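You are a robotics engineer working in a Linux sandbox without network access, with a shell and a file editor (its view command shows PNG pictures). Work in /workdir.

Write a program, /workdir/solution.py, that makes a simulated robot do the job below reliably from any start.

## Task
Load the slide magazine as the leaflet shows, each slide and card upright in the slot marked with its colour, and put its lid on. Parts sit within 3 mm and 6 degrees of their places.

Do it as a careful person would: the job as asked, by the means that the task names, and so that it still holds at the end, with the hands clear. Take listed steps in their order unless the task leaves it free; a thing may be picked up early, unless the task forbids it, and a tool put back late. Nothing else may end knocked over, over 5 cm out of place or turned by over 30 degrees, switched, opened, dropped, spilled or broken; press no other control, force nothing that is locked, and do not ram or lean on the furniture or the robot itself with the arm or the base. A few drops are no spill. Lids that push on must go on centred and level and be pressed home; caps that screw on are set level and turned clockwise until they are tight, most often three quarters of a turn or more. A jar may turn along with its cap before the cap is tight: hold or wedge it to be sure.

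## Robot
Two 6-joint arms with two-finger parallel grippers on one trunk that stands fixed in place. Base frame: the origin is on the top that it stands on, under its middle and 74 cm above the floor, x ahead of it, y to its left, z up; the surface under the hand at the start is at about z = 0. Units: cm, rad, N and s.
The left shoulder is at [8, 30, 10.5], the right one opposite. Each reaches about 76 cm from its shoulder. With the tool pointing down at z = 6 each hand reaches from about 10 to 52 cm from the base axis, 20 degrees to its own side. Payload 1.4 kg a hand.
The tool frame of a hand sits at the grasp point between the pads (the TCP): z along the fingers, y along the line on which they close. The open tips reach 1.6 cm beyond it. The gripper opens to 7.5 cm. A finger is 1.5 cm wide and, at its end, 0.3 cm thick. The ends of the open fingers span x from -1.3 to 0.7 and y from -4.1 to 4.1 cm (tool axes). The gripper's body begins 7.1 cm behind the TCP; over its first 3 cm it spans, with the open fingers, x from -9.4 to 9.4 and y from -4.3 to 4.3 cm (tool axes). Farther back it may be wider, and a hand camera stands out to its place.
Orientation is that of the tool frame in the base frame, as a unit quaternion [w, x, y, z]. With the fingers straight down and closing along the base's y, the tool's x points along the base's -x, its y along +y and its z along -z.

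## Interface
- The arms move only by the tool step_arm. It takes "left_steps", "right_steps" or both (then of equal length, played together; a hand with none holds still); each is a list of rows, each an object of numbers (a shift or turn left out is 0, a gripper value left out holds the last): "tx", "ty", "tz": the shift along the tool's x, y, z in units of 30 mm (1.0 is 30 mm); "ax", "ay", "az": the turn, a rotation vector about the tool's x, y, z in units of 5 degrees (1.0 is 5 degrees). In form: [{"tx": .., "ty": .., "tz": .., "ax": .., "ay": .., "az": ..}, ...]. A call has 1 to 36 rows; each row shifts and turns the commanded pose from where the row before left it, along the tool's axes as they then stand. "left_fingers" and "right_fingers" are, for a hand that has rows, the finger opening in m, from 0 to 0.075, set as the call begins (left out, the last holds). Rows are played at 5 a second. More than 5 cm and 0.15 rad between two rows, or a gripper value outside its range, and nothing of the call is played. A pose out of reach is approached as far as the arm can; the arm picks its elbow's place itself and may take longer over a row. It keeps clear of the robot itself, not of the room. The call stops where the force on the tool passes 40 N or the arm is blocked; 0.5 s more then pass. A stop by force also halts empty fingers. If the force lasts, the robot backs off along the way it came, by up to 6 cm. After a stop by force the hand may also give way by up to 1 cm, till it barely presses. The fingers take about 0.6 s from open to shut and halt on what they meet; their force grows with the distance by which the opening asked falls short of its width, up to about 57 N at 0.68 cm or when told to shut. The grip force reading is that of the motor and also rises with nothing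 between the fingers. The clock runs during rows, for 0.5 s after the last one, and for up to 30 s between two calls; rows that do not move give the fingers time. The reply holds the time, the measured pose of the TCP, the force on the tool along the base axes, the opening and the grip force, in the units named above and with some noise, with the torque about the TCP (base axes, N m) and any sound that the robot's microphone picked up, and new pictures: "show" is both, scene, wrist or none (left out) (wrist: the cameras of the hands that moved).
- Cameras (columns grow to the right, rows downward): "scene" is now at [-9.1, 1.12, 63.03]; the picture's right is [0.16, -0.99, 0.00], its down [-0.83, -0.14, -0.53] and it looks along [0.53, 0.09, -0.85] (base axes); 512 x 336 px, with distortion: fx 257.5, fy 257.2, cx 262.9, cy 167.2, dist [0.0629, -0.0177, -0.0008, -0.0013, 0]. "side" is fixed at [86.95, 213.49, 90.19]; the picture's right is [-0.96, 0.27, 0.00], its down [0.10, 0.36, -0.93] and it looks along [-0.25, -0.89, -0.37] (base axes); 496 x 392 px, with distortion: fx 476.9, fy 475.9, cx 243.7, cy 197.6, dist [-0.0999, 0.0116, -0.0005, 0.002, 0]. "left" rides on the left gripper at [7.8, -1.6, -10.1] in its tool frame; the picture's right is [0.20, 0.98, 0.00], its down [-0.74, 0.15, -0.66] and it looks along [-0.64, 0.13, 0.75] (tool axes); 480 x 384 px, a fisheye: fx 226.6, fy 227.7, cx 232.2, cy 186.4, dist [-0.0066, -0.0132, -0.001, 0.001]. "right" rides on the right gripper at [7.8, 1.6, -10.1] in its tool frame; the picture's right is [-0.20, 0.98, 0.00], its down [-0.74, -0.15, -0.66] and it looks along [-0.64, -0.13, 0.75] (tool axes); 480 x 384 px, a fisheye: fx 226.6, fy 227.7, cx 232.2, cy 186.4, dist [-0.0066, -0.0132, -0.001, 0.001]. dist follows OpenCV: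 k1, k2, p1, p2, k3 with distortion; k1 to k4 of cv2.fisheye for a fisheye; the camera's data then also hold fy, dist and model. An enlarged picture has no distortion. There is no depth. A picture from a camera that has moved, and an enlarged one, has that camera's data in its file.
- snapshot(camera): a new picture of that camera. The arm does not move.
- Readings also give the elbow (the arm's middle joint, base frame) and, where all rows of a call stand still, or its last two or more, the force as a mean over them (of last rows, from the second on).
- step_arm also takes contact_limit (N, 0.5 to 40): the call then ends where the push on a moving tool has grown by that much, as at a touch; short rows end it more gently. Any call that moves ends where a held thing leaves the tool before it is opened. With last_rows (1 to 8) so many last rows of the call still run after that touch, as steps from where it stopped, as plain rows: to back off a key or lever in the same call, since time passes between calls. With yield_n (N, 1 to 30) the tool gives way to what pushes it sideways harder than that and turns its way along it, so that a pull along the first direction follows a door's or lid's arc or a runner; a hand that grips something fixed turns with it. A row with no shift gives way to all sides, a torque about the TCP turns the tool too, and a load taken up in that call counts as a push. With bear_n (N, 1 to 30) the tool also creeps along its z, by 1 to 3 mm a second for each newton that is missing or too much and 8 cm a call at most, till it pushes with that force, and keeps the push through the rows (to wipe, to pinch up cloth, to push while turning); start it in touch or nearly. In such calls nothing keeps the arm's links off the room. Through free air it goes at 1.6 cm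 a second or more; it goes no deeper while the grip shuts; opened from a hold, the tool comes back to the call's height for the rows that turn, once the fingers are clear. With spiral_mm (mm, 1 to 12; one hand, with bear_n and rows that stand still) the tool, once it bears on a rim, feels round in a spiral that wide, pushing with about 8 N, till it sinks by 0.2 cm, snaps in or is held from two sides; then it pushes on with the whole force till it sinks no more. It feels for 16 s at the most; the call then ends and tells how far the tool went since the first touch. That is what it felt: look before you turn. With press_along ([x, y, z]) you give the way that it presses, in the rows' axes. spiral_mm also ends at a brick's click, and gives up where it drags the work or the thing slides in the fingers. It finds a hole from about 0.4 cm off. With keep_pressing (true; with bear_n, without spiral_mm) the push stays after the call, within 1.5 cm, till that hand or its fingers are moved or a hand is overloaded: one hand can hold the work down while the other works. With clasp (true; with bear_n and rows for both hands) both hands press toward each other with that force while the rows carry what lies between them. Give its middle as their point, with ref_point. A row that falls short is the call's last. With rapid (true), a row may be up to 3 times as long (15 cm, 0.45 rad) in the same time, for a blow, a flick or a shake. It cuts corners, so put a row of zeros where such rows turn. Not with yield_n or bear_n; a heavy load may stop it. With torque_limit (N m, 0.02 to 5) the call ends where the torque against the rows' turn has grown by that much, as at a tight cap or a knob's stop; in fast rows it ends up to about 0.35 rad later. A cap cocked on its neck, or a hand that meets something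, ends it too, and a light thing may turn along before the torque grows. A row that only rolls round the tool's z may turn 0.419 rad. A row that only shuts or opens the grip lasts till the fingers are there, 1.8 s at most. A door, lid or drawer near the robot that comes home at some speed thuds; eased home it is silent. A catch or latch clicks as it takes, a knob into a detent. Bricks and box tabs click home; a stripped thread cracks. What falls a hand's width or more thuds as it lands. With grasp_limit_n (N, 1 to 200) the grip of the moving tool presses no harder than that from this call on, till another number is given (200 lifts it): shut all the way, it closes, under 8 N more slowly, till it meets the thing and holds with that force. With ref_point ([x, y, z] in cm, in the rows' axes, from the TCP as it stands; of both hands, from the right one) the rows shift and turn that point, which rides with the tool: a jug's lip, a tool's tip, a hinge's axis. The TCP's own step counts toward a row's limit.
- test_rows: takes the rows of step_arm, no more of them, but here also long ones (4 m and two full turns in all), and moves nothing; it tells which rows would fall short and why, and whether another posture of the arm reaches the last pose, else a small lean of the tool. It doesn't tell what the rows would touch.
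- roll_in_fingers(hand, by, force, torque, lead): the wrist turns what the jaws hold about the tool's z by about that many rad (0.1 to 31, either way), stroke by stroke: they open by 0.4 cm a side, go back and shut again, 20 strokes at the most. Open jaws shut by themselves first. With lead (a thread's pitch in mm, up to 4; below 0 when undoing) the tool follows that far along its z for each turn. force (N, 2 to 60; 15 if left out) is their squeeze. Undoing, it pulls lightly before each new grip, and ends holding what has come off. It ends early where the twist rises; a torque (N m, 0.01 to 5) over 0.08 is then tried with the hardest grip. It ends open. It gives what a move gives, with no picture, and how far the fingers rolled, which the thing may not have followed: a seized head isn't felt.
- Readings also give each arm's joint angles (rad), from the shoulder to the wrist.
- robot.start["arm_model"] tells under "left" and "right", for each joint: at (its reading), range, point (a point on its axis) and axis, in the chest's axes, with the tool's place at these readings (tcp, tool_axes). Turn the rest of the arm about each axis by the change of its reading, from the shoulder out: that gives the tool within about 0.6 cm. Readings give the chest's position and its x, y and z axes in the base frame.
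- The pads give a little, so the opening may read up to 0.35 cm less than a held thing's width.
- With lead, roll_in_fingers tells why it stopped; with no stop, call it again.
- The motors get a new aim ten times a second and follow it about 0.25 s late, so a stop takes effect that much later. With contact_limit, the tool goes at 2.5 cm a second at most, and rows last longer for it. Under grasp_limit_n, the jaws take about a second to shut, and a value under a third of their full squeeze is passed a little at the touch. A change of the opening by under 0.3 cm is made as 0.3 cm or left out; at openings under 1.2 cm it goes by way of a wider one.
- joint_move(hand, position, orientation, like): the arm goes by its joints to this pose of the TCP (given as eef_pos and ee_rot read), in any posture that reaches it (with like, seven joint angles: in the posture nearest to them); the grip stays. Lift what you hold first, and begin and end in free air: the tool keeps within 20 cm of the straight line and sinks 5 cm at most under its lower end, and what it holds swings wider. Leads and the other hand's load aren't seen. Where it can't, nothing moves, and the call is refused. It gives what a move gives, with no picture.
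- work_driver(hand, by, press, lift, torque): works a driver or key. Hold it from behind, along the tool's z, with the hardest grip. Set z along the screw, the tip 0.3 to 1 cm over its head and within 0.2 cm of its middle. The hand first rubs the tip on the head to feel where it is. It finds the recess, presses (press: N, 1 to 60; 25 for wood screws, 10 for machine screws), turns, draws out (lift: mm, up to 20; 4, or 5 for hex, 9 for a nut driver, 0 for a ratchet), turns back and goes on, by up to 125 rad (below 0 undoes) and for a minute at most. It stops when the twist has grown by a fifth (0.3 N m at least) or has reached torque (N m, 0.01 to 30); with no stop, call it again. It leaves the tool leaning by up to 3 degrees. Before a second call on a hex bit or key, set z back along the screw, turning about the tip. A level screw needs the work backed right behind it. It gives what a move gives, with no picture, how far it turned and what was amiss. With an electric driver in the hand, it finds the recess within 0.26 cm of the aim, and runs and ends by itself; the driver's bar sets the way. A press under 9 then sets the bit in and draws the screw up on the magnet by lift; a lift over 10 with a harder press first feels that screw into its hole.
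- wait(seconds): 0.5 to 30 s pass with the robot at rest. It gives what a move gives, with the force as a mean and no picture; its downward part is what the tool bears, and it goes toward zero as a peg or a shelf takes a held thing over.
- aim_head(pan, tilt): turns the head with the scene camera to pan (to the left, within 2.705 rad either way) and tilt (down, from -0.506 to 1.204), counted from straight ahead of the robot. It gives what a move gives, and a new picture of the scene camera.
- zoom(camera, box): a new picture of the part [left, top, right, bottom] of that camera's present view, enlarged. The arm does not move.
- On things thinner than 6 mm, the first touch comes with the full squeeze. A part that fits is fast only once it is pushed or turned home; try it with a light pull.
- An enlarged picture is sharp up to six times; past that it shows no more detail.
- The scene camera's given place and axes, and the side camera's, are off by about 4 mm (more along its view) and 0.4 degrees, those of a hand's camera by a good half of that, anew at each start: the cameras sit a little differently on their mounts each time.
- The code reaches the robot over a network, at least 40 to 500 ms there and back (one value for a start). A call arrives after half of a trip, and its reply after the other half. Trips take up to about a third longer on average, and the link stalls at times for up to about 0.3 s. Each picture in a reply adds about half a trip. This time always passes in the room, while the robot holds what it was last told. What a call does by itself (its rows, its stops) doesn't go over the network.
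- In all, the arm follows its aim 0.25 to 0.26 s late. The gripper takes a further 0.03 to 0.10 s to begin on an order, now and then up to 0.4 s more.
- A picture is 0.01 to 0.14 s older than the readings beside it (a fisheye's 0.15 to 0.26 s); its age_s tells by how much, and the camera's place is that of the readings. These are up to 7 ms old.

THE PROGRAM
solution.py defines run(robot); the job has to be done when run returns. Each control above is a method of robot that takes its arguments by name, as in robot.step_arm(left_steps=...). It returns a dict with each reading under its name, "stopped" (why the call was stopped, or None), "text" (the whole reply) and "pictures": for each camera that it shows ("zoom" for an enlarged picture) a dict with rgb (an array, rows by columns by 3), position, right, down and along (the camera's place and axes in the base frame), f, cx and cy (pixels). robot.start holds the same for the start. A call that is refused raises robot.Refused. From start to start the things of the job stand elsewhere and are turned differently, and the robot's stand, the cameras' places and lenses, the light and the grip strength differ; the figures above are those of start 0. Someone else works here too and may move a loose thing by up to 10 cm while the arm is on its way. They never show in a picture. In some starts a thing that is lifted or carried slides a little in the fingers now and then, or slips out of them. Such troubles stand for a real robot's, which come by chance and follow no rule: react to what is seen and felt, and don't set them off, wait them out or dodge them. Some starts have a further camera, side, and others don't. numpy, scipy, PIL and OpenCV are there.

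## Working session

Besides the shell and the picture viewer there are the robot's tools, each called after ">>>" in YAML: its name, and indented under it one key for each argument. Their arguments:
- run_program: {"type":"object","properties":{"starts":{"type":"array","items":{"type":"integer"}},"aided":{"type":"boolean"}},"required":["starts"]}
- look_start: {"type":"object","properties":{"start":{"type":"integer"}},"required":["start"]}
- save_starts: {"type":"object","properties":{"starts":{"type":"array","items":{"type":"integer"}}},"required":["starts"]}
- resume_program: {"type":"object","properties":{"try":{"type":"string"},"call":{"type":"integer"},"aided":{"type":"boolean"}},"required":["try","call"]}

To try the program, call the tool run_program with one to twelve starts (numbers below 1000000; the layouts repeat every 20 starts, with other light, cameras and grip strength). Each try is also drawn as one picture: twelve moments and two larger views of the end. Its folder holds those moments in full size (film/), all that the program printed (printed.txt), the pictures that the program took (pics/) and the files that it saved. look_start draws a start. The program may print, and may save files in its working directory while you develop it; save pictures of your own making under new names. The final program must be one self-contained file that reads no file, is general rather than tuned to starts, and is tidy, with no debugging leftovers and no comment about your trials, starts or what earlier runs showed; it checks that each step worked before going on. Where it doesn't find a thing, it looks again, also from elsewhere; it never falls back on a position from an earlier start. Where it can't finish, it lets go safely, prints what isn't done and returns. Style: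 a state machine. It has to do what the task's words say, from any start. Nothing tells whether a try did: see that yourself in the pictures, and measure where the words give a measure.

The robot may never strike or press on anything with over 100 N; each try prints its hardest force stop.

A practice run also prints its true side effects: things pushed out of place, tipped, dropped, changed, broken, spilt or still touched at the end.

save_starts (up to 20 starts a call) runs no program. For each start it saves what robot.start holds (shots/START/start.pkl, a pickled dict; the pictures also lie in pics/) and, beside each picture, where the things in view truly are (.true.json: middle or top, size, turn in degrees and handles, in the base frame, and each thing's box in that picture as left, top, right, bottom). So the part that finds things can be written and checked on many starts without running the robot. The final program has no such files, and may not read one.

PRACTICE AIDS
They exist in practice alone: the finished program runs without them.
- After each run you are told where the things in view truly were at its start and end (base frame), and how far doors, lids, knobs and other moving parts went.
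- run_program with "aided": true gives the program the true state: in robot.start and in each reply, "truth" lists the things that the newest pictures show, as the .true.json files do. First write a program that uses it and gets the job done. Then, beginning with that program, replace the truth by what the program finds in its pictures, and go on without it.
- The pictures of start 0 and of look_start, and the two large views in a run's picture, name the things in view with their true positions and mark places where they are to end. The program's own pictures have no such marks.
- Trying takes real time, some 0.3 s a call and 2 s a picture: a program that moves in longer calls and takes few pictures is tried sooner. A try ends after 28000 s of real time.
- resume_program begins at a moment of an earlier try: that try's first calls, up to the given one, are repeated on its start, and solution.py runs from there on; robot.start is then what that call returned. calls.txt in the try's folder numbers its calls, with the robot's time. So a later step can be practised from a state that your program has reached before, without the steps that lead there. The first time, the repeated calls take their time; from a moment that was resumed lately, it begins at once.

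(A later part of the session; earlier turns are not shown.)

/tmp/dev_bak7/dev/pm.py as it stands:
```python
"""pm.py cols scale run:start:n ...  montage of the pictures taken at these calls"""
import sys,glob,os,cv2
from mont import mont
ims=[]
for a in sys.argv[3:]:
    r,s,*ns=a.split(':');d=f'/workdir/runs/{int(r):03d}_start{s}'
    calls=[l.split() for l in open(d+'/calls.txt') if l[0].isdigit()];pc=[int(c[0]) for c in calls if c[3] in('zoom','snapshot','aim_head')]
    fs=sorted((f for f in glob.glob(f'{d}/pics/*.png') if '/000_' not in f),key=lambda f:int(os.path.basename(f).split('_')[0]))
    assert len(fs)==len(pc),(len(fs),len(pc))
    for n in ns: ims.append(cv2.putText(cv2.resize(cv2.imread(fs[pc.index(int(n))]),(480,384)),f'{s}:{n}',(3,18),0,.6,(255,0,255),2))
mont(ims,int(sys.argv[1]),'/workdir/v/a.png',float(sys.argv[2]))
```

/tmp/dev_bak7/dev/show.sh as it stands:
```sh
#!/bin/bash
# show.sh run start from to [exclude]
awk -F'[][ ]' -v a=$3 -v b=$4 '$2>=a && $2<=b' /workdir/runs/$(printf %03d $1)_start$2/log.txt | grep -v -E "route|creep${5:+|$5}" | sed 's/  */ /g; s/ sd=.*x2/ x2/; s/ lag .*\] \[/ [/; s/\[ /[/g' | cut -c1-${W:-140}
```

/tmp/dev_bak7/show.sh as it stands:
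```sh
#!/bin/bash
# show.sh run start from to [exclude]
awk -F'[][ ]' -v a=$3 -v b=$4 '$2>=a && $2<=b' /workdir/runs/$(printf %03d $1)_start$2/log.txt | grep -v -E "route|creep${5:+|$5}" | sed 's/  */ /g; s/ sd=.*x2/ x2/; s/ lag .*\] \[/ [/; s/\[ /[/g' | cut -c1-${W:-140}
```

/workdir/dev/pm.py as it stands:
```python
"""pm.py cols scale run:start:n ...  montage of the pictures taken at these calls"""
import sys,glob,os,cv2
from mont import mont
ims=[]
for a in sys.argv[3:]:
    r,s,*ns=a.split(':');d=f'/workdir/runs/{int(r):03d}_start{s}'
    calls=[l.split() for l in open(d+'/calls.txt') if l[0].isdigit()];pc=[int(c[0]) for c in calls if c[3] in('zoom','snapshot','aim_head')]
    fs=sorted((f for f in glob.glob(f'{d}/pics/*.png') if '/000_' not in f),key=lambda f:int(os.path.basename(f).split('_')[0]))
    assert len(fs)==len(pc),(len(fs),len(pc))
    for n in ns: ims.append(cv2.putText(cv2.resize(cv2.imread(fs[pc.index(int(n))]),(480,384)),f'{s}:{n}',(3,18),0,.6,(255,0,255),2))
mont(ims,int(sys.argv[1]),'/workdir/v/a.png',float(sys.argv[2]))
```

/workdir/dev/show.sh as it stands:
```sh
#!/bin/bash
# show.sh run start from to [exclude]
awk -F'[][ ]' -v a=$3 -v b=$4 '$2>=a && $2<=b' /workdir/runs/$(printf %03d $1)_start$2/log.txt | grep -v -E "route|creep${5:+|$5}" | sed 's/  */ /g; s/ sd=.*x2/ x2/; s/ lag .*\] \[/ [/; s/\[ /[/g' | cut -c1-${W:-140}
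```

View /workdir/v/a.png

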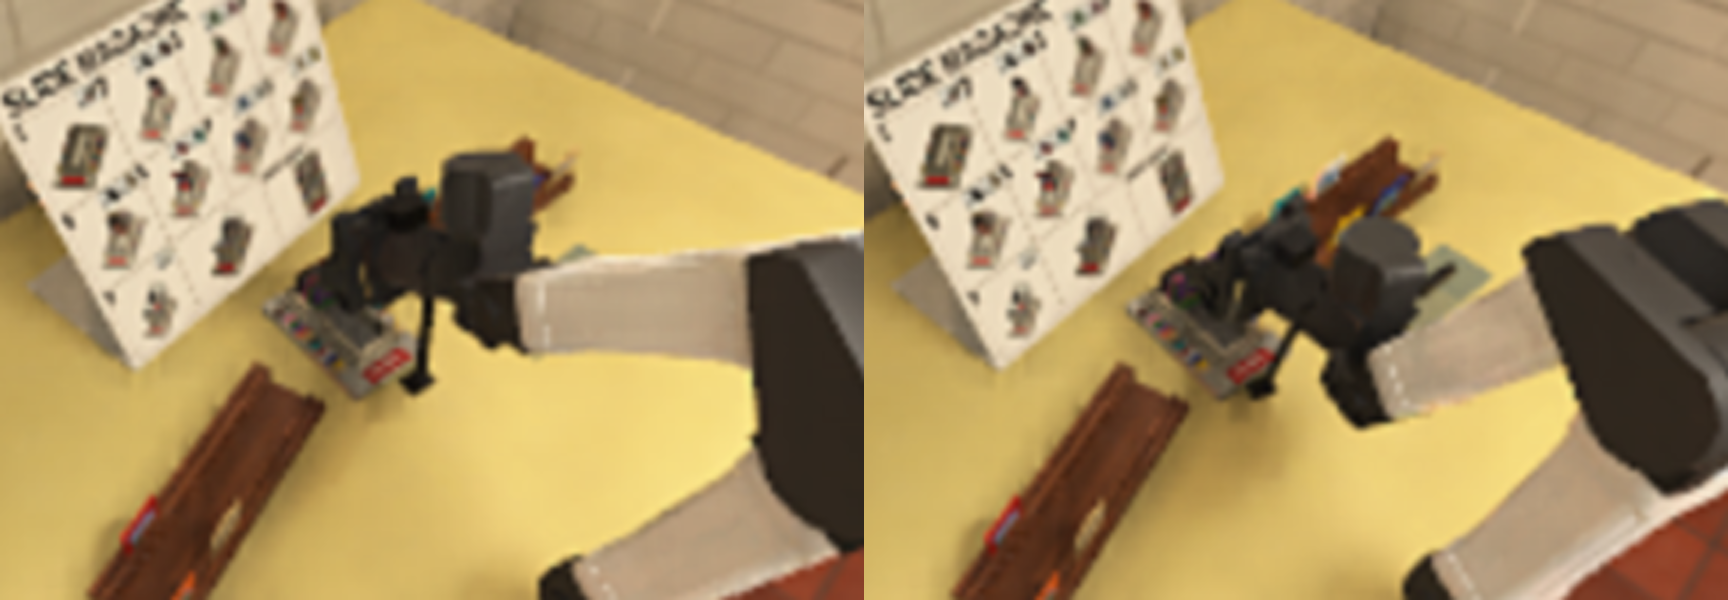

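View /workdir/v/b.png

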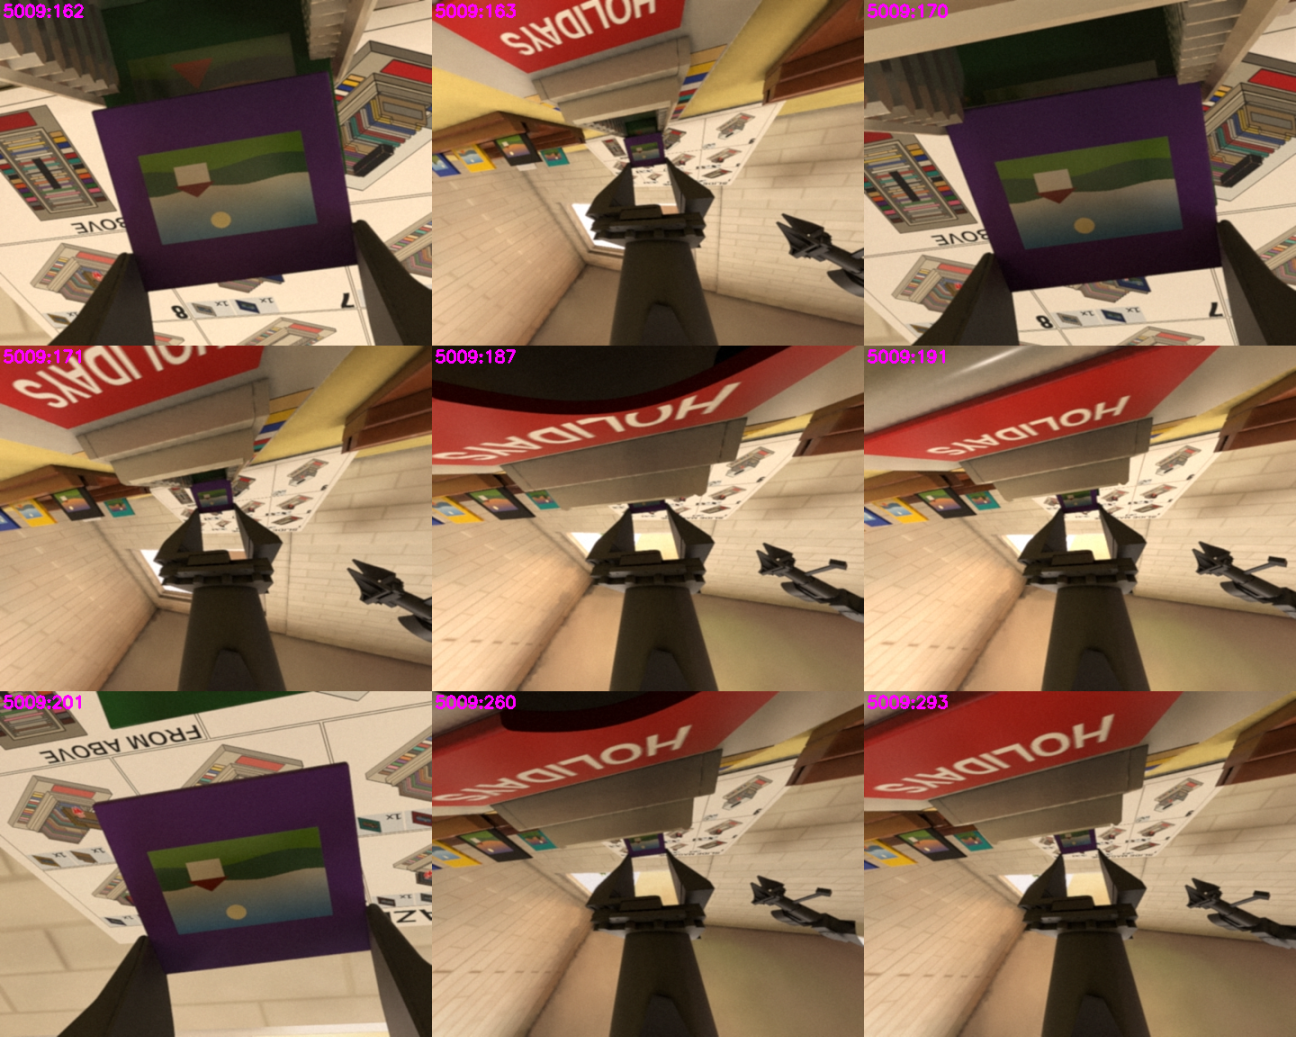

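```bash
cd /workdir/dev; W=200 ./show.sh 38 5213 76 98; W=200 ./show.sh 38 5213 98 150 '#' | head -50
```

```text
[77 168s] #58 rack s=0.65 c=0.73 n=245 d=[0.08 0.27 -0.21 0.22 -0.28 0.17] x2=7
[77 168s] #59 W rack s=0.65 c=0.73 n=245 d=[0.08 0.27 -0.21 0.19 -0.28 0.17] x2=5
[77 168s] #60 pink s=0.81 c=0.61 n=31 d=[0.07 -0.01 -0. -0.02 0.1 0.11] x2=0
[79 174s] #61 rack s=0.56 c=0.55 n=162 d=[0.08 0.07 -0.02 0.06 0. -0.19] x2=1
[79 174s] #62 W rack s=0.55 c=0.55 n=164 d=[0.12 0.07 -0.01 0.05 0.03 -0.23] x2=0
[79 174s] #63 pink s=0.72 c=0.51 n=29 d=[-0.04 0. 0.01 0.01 -0.1 0.14] x2=1
[79 174s] GRASP right pink op=2.36
[80 179s] nudge [-0.08 -1.03 0.25 -0.19 -0.21 -0.03] -> [-0.17 -1. 0.08 0.34 0.62 0.09] [-5 -1 8 -8 -19 1] [-1.7, -3.0, -1.7]
[81 181s] nudge [-0.17 -1. 0.08 0.34 0.62 0.09] -> [-0.02 -1.04 0.1 -0.07 -0.14 -0.18] [3 0 -2 0 19 1] [-0.2, -1.2, 0.3]
[82 184s] nudge [-0.02 -1.04 0.1 -0.07 -0.14 -0.18] -> [-0.25 -0.89 0.07 -0.08 -0.03 -0.59] [6 2 -1 0 4 13] [0.8, -0.8, -1.1]
[85 189s] #64 pink s=0.83 c=0.79 n=21 d=[-0.09 0.01 0.1 -0.01 -0.02 0.03] x2=2
[85 189s] #65 W pink s=0.82 c=0.79 n=21 d=[-0.05 0. 0.14 -0.03 0.19 -0.01] x2=0
[85 189s] CARRY right pink op=0.22 off=[-17.49 -20. 6.57 0.1 -0.34 69.86]
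[87 195s] #66 pink s=0.88 c=0.76 n=22 d=[0. 0.01 0.01 -0.03 -0.07 0.05] x2=0
[87 195s] #67 W pink s=0.88 c=0.76 n=21 d=[0.03 0. 0.04 -0.02 0.05 0.05] x2=0
[88 195s] #68 magazine s=0.84 c=0.98 n=171 d=[0.1 0.05 -0.01 0.07 0. -0.1 ] x2=1
[88 195s] #69 W magazine s=0.84 c=0.98 n=171 d=[0.11 0.05 -0.01 0.08 0.02 -0.11] x2=0
[88 195s] ALIGN right pink op=0.22 off=[-0.26 -0.13 6.51 1.07 0.28 -0.27]
[89 201s] PRINT Trouble: the pink slide has landed on the slides
[89 201s] RECOVER right pink op=0.22 off=[-0.15 0.56 4.8 -4.45 1.21 -0.41]
[92 209s] SEARCH right pink op=0.22 off=[-26.47 19.4 39.6 -1.21 51.6 2.3 ]
[93 209s] #70 magazine s=0.81 c=0.93 n=217 d=[-1.01 0.27 0.02 -0.02 0.05 0.73] x2=18
[93 209s] #71 W magazine s=0.82 c=0.93 n=217 d=[-1. 0.27 0.04 -0.05 0.02 0.73] x2=1
[94 209s] #72 rack s=0.79 c=0.95 n=336 d=[0.01 0.01 -0.01 -0.14 0.08 -0.03] x2=1
[94 209s] #73 W rack s=0.79 c=0.95 n=336 d=[0.01 0.02 -0.01 -0.13 0.07 -0.04] x2=0
[95 209s] #74 rack s=0.79 c=0.94 n=268 d=[-0.04 -0.06 0.01 -0.01 -0.07 0.43] x2=2
[95 209s] #75 W rack s=0.79 c=0.94 n=268 d=[-0.05 -0.06 0. -0.02 -0.05 0.46] x2=0
[96 209s] #76 lid s=0.68 c=0.99 n=138 d=[0.09 1.62 0.02 -0.03 -0.04 -0.57] x2=2
[96 209s] #77 W lid s=0.68 c=0.99 n=138 d=[0.1 1.62 0.02 -0.03 -0.04 -0.57] x2=1
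[96 209s] CHOOSE right pink op=0.22 off=[-26.22 19.15 39.77 -1.24 51.86 2.39]
[96 209s] CARRY right pink op=0.22 off=[-26.22 19.15 39.77 -1.24 51.86 2.39]
[97 225s] STOPPED step_arm stopped in row 14 (right hand): the held thing left the tool; the commanded pose is now the measured one
[97 225s] SOUND ['heard: thud']
[97 225s] PRINT Trouble: the right arm was stopped: stopped in row 14 (right hand): the held thing left the tool; the commanded pose is now the measured one
[97 225s] RECOVER right pink op=0.0 off=[-9.77 -3.04 17.96 -22.39 -0.21 4.09]
[100 231s] SEARCH right pink op=1.01
[104 231s] RETRIEVE right pink op=1.01
[123 325s] CHOOSE right pink op=7.51
[123 325s] APPROACH left pink op=7.51 grip=[0. 1.7 0.47 46.72 46.72 -80.93] cost=5.78 q=[1.42 0.73 1.25 0.9 2.04 1.05]
[127 364s] GRASP left pink op=6.61
[128 367s] nudge [-0.59 -0.31 0.53 -0.83 0.47 -0.08] -> [-0.54 -0.23 0.18 -0.29 0.56 -0.26] [-2 9 -2 1 -2 -5] [-0.4, 1.0, 0.5]
[129 368s] nudge [-0.54 -0.23 0.18 -0.29 0.56 -0.26] -> [-0.73 -0.22 0.03 0.07 -0.08 -0.56] [8 4 1 0 12 0] [-1.1, 4.4, 1.0]
[130 370s] nudge [-0.73 -0.22 0.03 0.07 -0.08 -0.56] -> [-0.49 -0.18 0.04 0.12 -0.11 -0.47] [-5 0 -1 0 0 -4] [-0.1, 3.3, -0.5]
[131 371s] dip 0.44 [17.08 -17.65 1.9 ] -> [16.83 -17.68 1.89] [5 0 0 1 0 0] [0.5, 2.4, 1.9]
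[134 377s] CHOOSE left pink op=4.9
[134 377s] OFFER left pink op=4.9 taker=[-0.47 0. 3.15 0. 160. -0. ] w=0.3 up=True at=[34.54 -11.84 11.88 68.78 -1.19 -9. ] cost=1.52 q=[0.78 0.48 1.36 0.69 0.85 -0.66] [-0.02 -0.2 2.52 -0.04 0.59 0.8
[140 392s] TAKE_OVER left pink op=4.9 off=[-0.63 -0.04 -0.99 1.3 0.71 -0.89]
[148 407s] CHOOSE right pink op=0.23
[149 413s] CARRY right pink op=0.23 off=[21.59 0. 7.31 70.16 0.87 -7.08]
```

```bash
cd /workdir/dev; W=150 ./show.sh 38 5213 268 328 ' W '
```

```text
[268 648s] nudge [-0.17 -0.28 0.1 -0.21 -0.2 -0.25] -> [-0.25 0.06 0.09 0.42 -0.02 -0.25] [-3 0 1 11 -1 0] [0.0, 0.8, 0.1]
[269 649s] nudge [-0.25 0.06 0.09 0.42 -0.02 -0.25] -> [-0.27 -0.03 0.1 0.22 -0.39 0.51] [5 0 0 0 7 18] [1.8, 0.5, 0.1]
[270 650s] nudge [-0.27 -0.03 0.1 0.22 -0.39 0.51] -> [-0.25 -0.04 0.09 0.15 -0.38 0.91] [-1 0 0 0 0 7] [0.0, -0.5, 1.3]
[271 652s] nudge [-0.25 -0.04 0.09 0.15 -0.38 0.91] -> [-0.15 0.01 0.09 0.21 -0.38 0.96] [-3 0 0 0 0 -2] [-0.4, 1.3, 0.4]
[272 653s] nudge [-0.15 0.01 0.09 0.21 -0.38 0.96] -> [-0.3 -0.02 0.1 0.2 -0.36 0.74] [4 0 0 0 0 0] [-0.5, 1.3, 0.6]
[272 653s] INSERT left card op=0.25 off=[0.3 0.12 2.73 0.78 0.59 0.73]
[273 655s] dip 1.08 [0.27 0.16 2.73 0.78 0.59 0.73] -> [0.42 0.15 2.22 0.07 0.45 0.61] [4 15 0 -1 0 2] [-0.2, 4.2, 2.4]
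[274 655s] #228 card s=0.92 c=0.67 n=27 d=[0.01 -0. 0.01 -0.01 0.03 0.02] x2=0
[275 655s] #230 magazine s=0.84 c=0.95 n=149 d=[0.14 0.02 0.01 0.04 0.01 -0.2 ] x2=2
[276 659s] ALIGN left card op=0.25 off=[0.41 0.34 4.11 0.53 0.54 0.53]
[278 662s] #232 card s=0.92 c=0.83 n=21 d=[0.01 0. 0.01 -0.01 -0.01 -0.01] x2=0
[279 662s] #234 magazine s=0.85 c=0.89 n=148 d=[-0.26 -0.05 0.04 0.11 0.11 0.32] x2=6
[280 666s] nudge [-0.85 -0.42 0.21 -0.54 0.49 -0.36] -> [-0.45 -0.16 0.01 0.22 0.52 -1.51] [-13 6 0 0 -1 -32] [-1.4, 1.1, -0.1]
[281 667s] nudge [-0.45 -0.16 0.01 0.22 0.52 -1.51] -> [-0.38 0.03 0.05 0.48 -0.24 0.02] [6 -1 0 12 17 33] [0.9, 0.4, -1.0]
[282 668s] nudge [-0.38 0.03 0.05 0.48 -0.24 0.02] -> [-0.31 -0.04 0.03 0.27 -0.24 0.9 ] [-2 1 0 0 0 14] [0.0, 0.5, 0.2]
[283 670s] nudge [-0.31 -0.04 0.03 0.27 -0.24 0.9 ] -> [-0.16 -0.01 0.03 0.3 -0.24 1.03] [-4 0 0 0 0 -2] [-0.8, 0.2, 0.4]
[284 671s] nudge [-0.16 -0.01 0.03 0.3 -0.24 1.03] -> [-0.36 -0.03 0.01 0.32 -0.23 0.83] [5 0 0 0 0 2] [1.0, 1.7, 0.1]
[284 671s] INSERT left card op=0.25 off=[0.35 0.14 2.65 0.67 0.45 0.82]
[285 674s] dip 1.00 [0.33 0.17 2.65 0.67 0.45 0.82] -> [0.46 0.14 2.24 0.03 0.33 0.63] [3 12 0 0 0 0] [-0.1, 2.2, 2.3]
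[286 674s] #236 card s=0.89 c=0.67 n=27 d=[0.01 -0. 0.01 -0.02 -0. 0.02] x2=0
[287 674s] #238 magazine s=0.85 c=0.95 n=148 d=[0.16 0.05 0. 0.05 0. -0.29] x2=2
[288 677s] ALIGN left card op=0.25 off=[0.41 0.18 3.95 0.21 0.33 0.68]
[290 680s] #240 card s=0.92 c=0.84 n=22 d=[0.01 0. 0.01 -0.02 -0.03 -0.01] x2=0
[291 680s] #242 magazine s=0.85 c=0.89 n=149 d=[-0.1 0.01 0.01 0.12 0.03 0.25] x2=1
[292 684s] nudge [-0.77 -0.37 0.13 -0.5 0.52 -0.21] -> [-0.5 -0.12 -0.16 0.41 0.52 -1.33] [-8 9 0 1 0 -28] [-0.4, 1.7, -0.2]
[293 685s] nudge [-0.5 -0.12 -0.16 0.41 0.52 -1.33] -> [-0.31 -0.09 -0.09 0.33 0.52 -1.29] [-5 -2 0 0 -1 -5] [-0.3, -2.8, 0.2]
[294 687s] nudge [-0.31 -0.09 -0.09 0.33 0.52 -1.29] -> [-0.34 -0.02 -0.1 0.45 0.15 -0.21] [5 0 0 7 9 24] [1.0, 0.4, -0.3]
[295 688s] nudge [-0.34 -0.02 -0.1 0.45 0.15 -0.21] -> [-0.3 -0.08 -0.08 0.26 -0.38 0.18] [4 -2 2 -2 9 11] [1.1, -1.3, -0.4]
[296 689s] nudge [-0.3 -0.08 -0.08 0.26 -0.38 0.18] -> [-0.18 -0.05 -0.1 0.34 -0.28 0.29] [-4 1 -1 1 -2 -2] [-0.5, -1.3, -0.2]
[296 689s] INSERT left card op=0.25 off=[0.17 0.15 2.53 0.64 0.5 0.28]
[297 691s] dip 0.89 [0.15 0.18 2.53 0.64 0.5 0.28] -> [0.33 0.17 2.28 0.22 0.46 -0.02] [5 7 0 0 1 0] [-0.2, 2.9, 3.0]
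[298 691s] #244 card s=0.90 c=0.64 n=26 d=[0. -0. 0.01 -0.01 0.03 -0.01] x2=0
[299 691s] #246 magazine s=0.85 c=0.96 n=148 d=[0.11 0.06 0.01 0.06 0.02 -0.23] x2=2
[300 695s] ALIGN left card op=0.25 off=[0.43 0.28 3.96 0.48 0.45 -0.08]
[302 698s] #248 card s=0.92 c=0.83 n=22 d=[0.01 0. 0.01 -0.01 -0.04 -0.01] x2=0
[303 698s] #250 magazine s=0.85 c=0.89 n=149 d=[-0.09 -0.04 0.03 0.09 0.02 0.24] x2=1
[304 702s] nudge [-0.81 -0.4 0.14 -0.48 0.66 -0.47] -> [-0.48 -0.18 -0.01 0.16 0.62 -1.65] [-9 4 0 -1 0 -30] [-0.9, 0.3, -0.1]
[305 703s] nudge [-0.48 -0.18 -0.01 0.16 0.62 -1.65] -> [-0.29 -0.02 0.01 0.37 -0.48 0.11] [7 -1 1 11 22 37] [-1.1, 1.5, -0.1]
[306 704s] nudge [-0.29 -0.02 0.01 0.37 -0.48 0.11] -> [-0.23 0.04 0.02 0.43 -0.38 0.27] [-3 0 0 2 -2 0] [0.2, 1.3, -1.0]
[307 706s] nudge [-0.23 0.04 0.02 0.43 -0.38 0.27] -> [-0.28 -0.01 0.03 0.37 -0.48 0.19] [3 0 -1 -1 2 1] [-0.5, -0.2, 0.5]
[308 707s] nudge [-0.28 -0.01 0.03 0.37 -0.48 0.19] -> [-0.25 -0.07 0.01 0.15 -0.34 1.19] [-2 0 0 0 -2 16] [0.4, 2.3, -0.3]
[308 707s] INSERT left card op=0.25 off=[0.24 0.16 2.65 0.83 0.58 1.19]
[309 709s] dip 1.00 [0.22 0.2 2.65 0.83 0.58 1.19] -> [0.34 0.18 2.28 0.24 0.56 0.95] [4 11 -1 0 2 0] [0.9, 2.5, 2.9]
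[310 709s] #252 card s=0.89 c=0.65 n=27 d=[0. -0. 0.01 -0.03 -0.03 0.01] x2=0
[311 709s] #254 magazine s=0.86 c=0.95 n=148 d=[0.08 0.04 -0. 0.05 0.02 -0.16] x2=1
[311 709s] PRINT Trouble: the card doesn't go in
[311 709s] RECOVER left card op=0.25 off=[0.33 0.13 2.26 0.16 0.53 1.12]
[314 721s] SEARCH left card op=0.25 off=[-21.94 -38.37 39.07 -2.78 61.25 3.04]
[315 721s] #256 magazine s=0.83 c=0.91 n=200 d=[-0.12 0.07 0.01 -0.04 0.05 0.34] x2=2
[316 721s] #258 rack s=0.80 c=0.95 n=313 d=[-0.12 0.18 -0.01 -0.11 0.05 -0.03] x2=7
[317 721s] #260 rack s=0.79 c=0.93 n=194 d=[0.04 -0.16 -0.01 0.03 -0.08 0.2 ] x2=3
[318 721s] #262 lid s=0.69 c=0.99 n=138 d=[0.01 0.01 -0. -0.02 -0.02 -0. ] x2=0
[318 721s] CHOOSE left card op=0.25 off=[-21.89 -38.4 39.08 -2.81 61.32 2.89]
[318 721s] CARRY left card op=0.25 off=[-21.89 -38.4 39.08 -2.81 61.32 2.89]
[320 735s] #264 card s=0.88 c=0.86 n=27 d=[0.01 0. 0. -0.01 -0.04 0.03] x2=0
[321 735s] #266 magazine s=0.88 c=0.90 n=179 d=[-0.06 -0.01 0.04 0.15 0.01 -0.12] x2=1
[321 735s] ALIGN left card op=0.25 off=[-0.32 -1.51 6.5 0.01 0.43 -0.14]
[323 740s] #268 card s=0.94 c=0.60 n=27 d=[0.01 0. 0. 0. -0.03 0.03] x2=0
[324 740s] #270 magazine s=0.86 c=0.82 n=151 d=[0.1 0.03 0.02 0.08 -0.05 0.02] x2=1
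[325 744s] nudge [0.21 -0.05 0. 0.09 -0.22 -0.15] -> [0.1 0. -0.01 0.18 0.13 -0.82] [-1 -1 1 -1 -7 -13] [-0.1, 0.4, 0.5]
[326 745s] nudge [0.1 0. -0.01 0.18 0.13 -0.82] -> [-0.01 0.01 -0.01 0.16 0.5 -0.79] [-1 0 0 1 -6 0] [-0.5, 0.0, 0.6]
[326 745s] INSERT left card op=0.25 off=[-0.03 0.06 2.62 0.88 -0.27 -0.79]
[327 748s] dip 0.97 [-0.02 0.1 2.62 0.88 -0.27 -0.79] -> [-0.06 0.03 1.99 -0.05 -0.36 -0.76] [0 18 0 -1 3 0] [-0.1, 2.6, 2.5]
[328 750s] dip 0.70 [-0.06 0.03 1.99 -0.05 -0.36 -0.76] -> [0.03 -0.02 1.33 -0.98 -0.57 -0.89] [2 19 0 -2 0 0] [0.0, 1.6, 1.1]
```

```bash
cd /workdir/dev; grep -E "APPROACH" ../runs/038_start5213/log.txt | sed 's/  */ /g' | cut -c1-200; python3 pm.py 4 0.8 38:5213:77:79:87:88:93:275:279:324; ls ../runs/038_start5213/film; sed -n 1,200p p2_kin.py
```

```text
[26 54s] APPROACH right brown op=2.41 grip=[ 0.34 0. 3.13 178.46 0. -23.49] cost=0.56 q=[ 1.15 0.53 1.38 0.97 1.55 -0.05]
[28 60s] APPROACH right brown op=2.41 grip=[ 0.34 0. 3.13 178.46 0. -23.49] cost=0.55 q=[ 1.17 0.53 1.37 0.97 1.57 -0.03]
[52 110s] APPROACH right grey op=0.83 grip=[ 0.85 0. 3.13 171.67 0. -54.13] cost=1.01 q=[ 1.04 0.71 1.12 0.7 1.48 -0.13]
[75 160s] APPROACH right pink op=0.86 grip=[ 0.6 0. 3.16 175.73 0. -38.96] cost=0.82 q=[ 1.03 0.54 1.33 0.83 1.5 -0.14]
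[123 325s] APPROACH left pink op=7.51 grip=[ 0. 1.7 0.47 46.72 46.72 -80.93] cost=5.78 q=[1.42 0.73 1.25 0.9 2.04 1.05]
[168 445s] APPROACH right green op=0.83 grip=[ 0.6 0. 3.16 175.73 0. -38.96] cost=1.07 q=[ 1.17 0.69 1.14 0.87 1.56 -0.01]
[194 496s] APPROACH right purple op=0.79 grip=[ -0.34 0. 3.13 0. 165. -0. ] cost=0.84 q=[-0.23 -0.08 2.07 1.08 1.83 1.32]
[224 563s] APPROACH left orange op=2.41 grip=[ 0.47 0. 3.15 177.27 0. -31.26] cost=0.93 q=[ 0.02 -0.09 2.13 0.96 1.9 1.18]
[252 613s] APPROACH left card op=0.83 grip=[ 0.34 0. 3.13 178.46 0. -23.49] cost=1.01 q=[ 0.28 -0.08 2.12 1.07 1.83 1.45]
[336 758s] APPROACH left black op=0.9 grip=[ -2.23 0. 3.15 0. 150. -0. ] cost=2.13 q=[ 1.15 0.53 1.42 0.7 1.36 -0.38]
[375 836s] APPROACH right teal op=0.83 grip=[ 0.2 0. 3.1 179.32 0. -15.69] cost=0.86 q=[ 0.39 -0.02 2.02 1.08 1.41 -1.15]
[402 893s] APPROACH left red op=1.01 grip=[ 0.34 0. 3.13 178.46 0. -23.49] cost=0.98 q=[0.18 0.17 1.82 1.09 1.82 1.34]
[426 941s] APPROACH right white op=0.83 grip=[ -0.2 0. 3.1 0. 170. -0. ] cost=0.89 q=[-0.02 -0.1 2.1 1.14 1.74 1.56]
[451 986s] APPROACH right blue op=0.83 grip=[ -0.2 0. 3.1 0. 170. -0. ] cost=0.90 q=[-0.24 -0.36 2.34 1.11 1.74 1.34]
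[477 1035s] APPROACH right yellow op=0.99 grip=[ 0.2 0. 3.1 179.32 0. -15.69] cost=0.89 q=[ 0.35 -0.32 2.31 1.09 1.41 -1.2 ]
[503 1086s] APPROACH right card op=1.01 grip=[ -0.34 0. 3.13 0. 165. -0. ] cost=0.84 q=[-0.55 -0.28 2.29 0.99 1.79 1.02]
[530 1137s] APPROACH right lid op=0.92 grip=[ 0. 0.6 7.61 113.44 113.44 -25.15] cost=0.46 q=[-0.34 0.4 1.54 0.8 1.4 -0.37]
00_0s.png
01_24s.png
02_66s.png
03_104s.png
04_157s.png
05_231s.png
06_429s.png
07_593s.png
08_775s.png
09_906s.png
10_1064s.png
11_1202s.png

# ---------------------------------------------------------------- the arms' geometry

JOINTS = [0, 1, 3, 4, 5, 6]
TIP = 1.6


def about(axis, angle):
    """A stack of rotations about one coordinate axis."""
    R = np.zeros(np.shape(angle) + (3, 3))
    i, j = (axis + 1) % 3, (axis + 2) % 3
    R[..., axis, axis] = 1
    R[..., i, i] = R[..., j, j] = np.cos(angle)
    R[..., j, i] = np.sin(angle)
    R[..., i, j] = -R[..., j, i]
    return R


class Chain:
    """Closed-form kinematics of one arm, and the balls that stand for its bulk."""

    def __init__(self, start, hand):
        model = start["arm_model"][hand]
        chest = np.array(start["chest position"], float)
        q, points = np.array(model["at"])[JOINTS], np.array(model["point"])[JOINTS] + chest
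        self.limits = np.array(model["range"])[JOINTS]
        self.side = float(np.sign(model["axis"][0][2]))
        self.foot = np.array([points[0, 0], points[0, 1], 0.0])
        shoulder, elbow, wrist, bend = (points[1:5] - self.foot) @ about(2, self.side * q[0])
        self.shoulder = shoulder * [1, 0, 1]
        self.upper, self.fore = np.linalg.norm(elbow - shoulder), np.linalg.norm(wrist - elbow)
        self.kink = np.arctan2(*(wrist - elbow)[::2]) - q[1] - q[2]
        self.neck = (bend - wrist) @ about(1, q[1:4].sum())[:, 2]
        self.tool = np.zeros(3)
        T = self.forward(q)
        self.tool = (np.array(model["tcp"]) + chest - T[:3, 3]) @ T[:3, :3]
        camera = Picture(start["pictures"][hand]).T
        self.camera = inv(self.forward(q)) @ camera

    def frames(self, q):
        """Positions and axes of the upper arm, forearm, wrist and tool."""
        q = np.asarray(q, float)
        swing = about(2, self.side * q[..., 0])
        p1, R1 = self.foot + swing @ self.shoulder, swing @ about(1, q[..., 1])
        p2, R2 = p1 + self.upper * R1[..., 2], R1 @ about(1, q[..., 2] + self.kink)
        p3, R3 = p2 + self.fore * R2[..., 2], R2 @ about(1, q[..., 3] - self.kink)
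        R4 = R3 @ about(0, self.side * (q[..., 4] - np.pi / 2)) @ about(2, self.side * q[..., 5])
        return (p1, R1), (p2, R2), (p3, R3), (p3 + self.neck * R3[..., 2] + R4 @ self.tool, R4)

    def forward(self, q):
        p, R = self.frames(q)[3]
        return pose(R, p)

    def jacobian(self, q):
        """Shift and turn of the TCP along the base axes, for each joint."""
        (p1, R1), (p2, _), (p3, R3), (p, R) = self.frames(q)
        bend = p3 + self.neck * R3[:, 2]
        axes = np.array([self.side * UP, R1[:, 1], R1[:, 1], R1[:, 1], self.side * R3[:, 0], self.side * R[:, 2]])
        return np.vstack([np.cross(axes, p - np.array([self.foot, p1, p2, p3, bend, bend])).T, axes.T])

    def inverse(self, T):
        """Joint angles for these poses, and the room (rad) to the nearest limit; below 0 is out of reach."""
        R = T[..., :3, :3]
        bend = T[..., :3, 3] - R @ self.tool - self.foot
        yaw = np.arctan2(bend[..., 1], bend[..., 0])
        local = about(2, -yaw) @ R
        pitch = np.arctan2(local[..., 0, 2], local[..., 2, 2]) % (2 * np.pi)
        lean = -np.arcsin(np.clip(local[..., 1, 2], -1, 1))
        rest = about(0, -lean) @ about(1, -pitch) @ local
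        out = np.hypot(bend[..., 0], bend[..., 1]) - self.neck * np.sin(pitch) - self.shoulder[0]
        up = bend[..., 2] - self.neck * np.cos(pitch) - self.shoulder[2]
        cos = (out ** 2 + up ** 2 - self.upper ** 2 - self.fore ** 2) / (2 * self.upper * self.fore)
        fold = np.arccos(np.clip(cos, -1, 1))
        lift = np.arctan2(out, up) - np.arctan2(self.fore * np.sin(fold), self.upper + self.fore * np.cos(fold))
        q = np.stack([self.side * yaw, lift, fold - self.kink, pitch - lift - fold + self.kink,
                      np.pi / 2 + self.side * lean, self.side * np.arctan2(rest[..., 1, 0], rest[..., 0, 0])], -1)
        return q, np.where(cos > 1, -0.3 - (cos - 1), self.room(q))

    def room(self, q):
        room = np.minimum(q - self.limits[:, 0], self.limits[:, 1] - q).min(-1)
        out = (self.shoulder[0] + self.upper * np.sin(q[..., 1]) + self.fore * np.sin(q[..., 1] + q[..., 2] + self.kink)
               + self.neck * np.sin(q[..., 1:4].sum(-1)))
        return np.minimum(np.minimum(room, q[..., 2] + self.kink - 0.3), (out - 6) / 25)

    def hand_balls(self, opening):
        """Balls (x, y, z, radius) that fill the hand, in the tool frame."""
        balls = [(-4.45, 0, z, 3.1) for z in (-16.5, -14, -11.5)]
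        balls += [(x, y, -8.7, 1.8) for x in (-7.6, -4.3, -0.8) for y in (-2.8, 0, 2.8)]
        lens = self.camera[:3, 3]
        balls += [(*lens, 2.2), (*(lens + [-3.5, 0, -0.8]), 1.0), (*(lens + [-6, 0, -1.3]), 1.0)]
        for z, back, radius in ((1.2, -0.3, 0.4), (0.3, -0.9, 0.45), (-0.8, -1.6, 0.55), (-2.2, -2.6, 0.75),
                                (-4.0, -4.2, 1.0), (-6.2, -8.2, 1.15)):
            for x in np.linspace(back, 0.1, 2 + int(-back / 2)):
                balls += [(x, s * (opening / 2 + radius - 0.2), z, radius) for s in (-1, 1)]
        return np.array(balls)

    def balls(self, q, hand):
        """Centres and radii of the whole arm's balls; those of the links come first."""
        links = ([(0, 0, z, 4.2) for z in (4, 9, 14, 19)] + [(0, 0, self.upper, 5.0)],
                 [(-4.5, 0, 4, 4.8), (-3.5, 0, 9, 4.0), (-2.3, 0, 14.5, 3.8), (-1, 0, 20, 3.8)],
                 [(0, 0, 0, 4.6), (-3.5, 0, 4, 3.4), (-3.5, 0, self.neck, 3.6), (0, 0, self.neck, 3.6)], hand)
        centres = [p[..., None, :] + np.asarray(b)[:, :3] @ np.swapaxes(R, -1, -2)
                   for (p, R), b in zip(self.frames(q), links)]
        return np.concatenate(centres, -2), np.concatenate([np.asarray(b)[:, 3] for b in links])
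```

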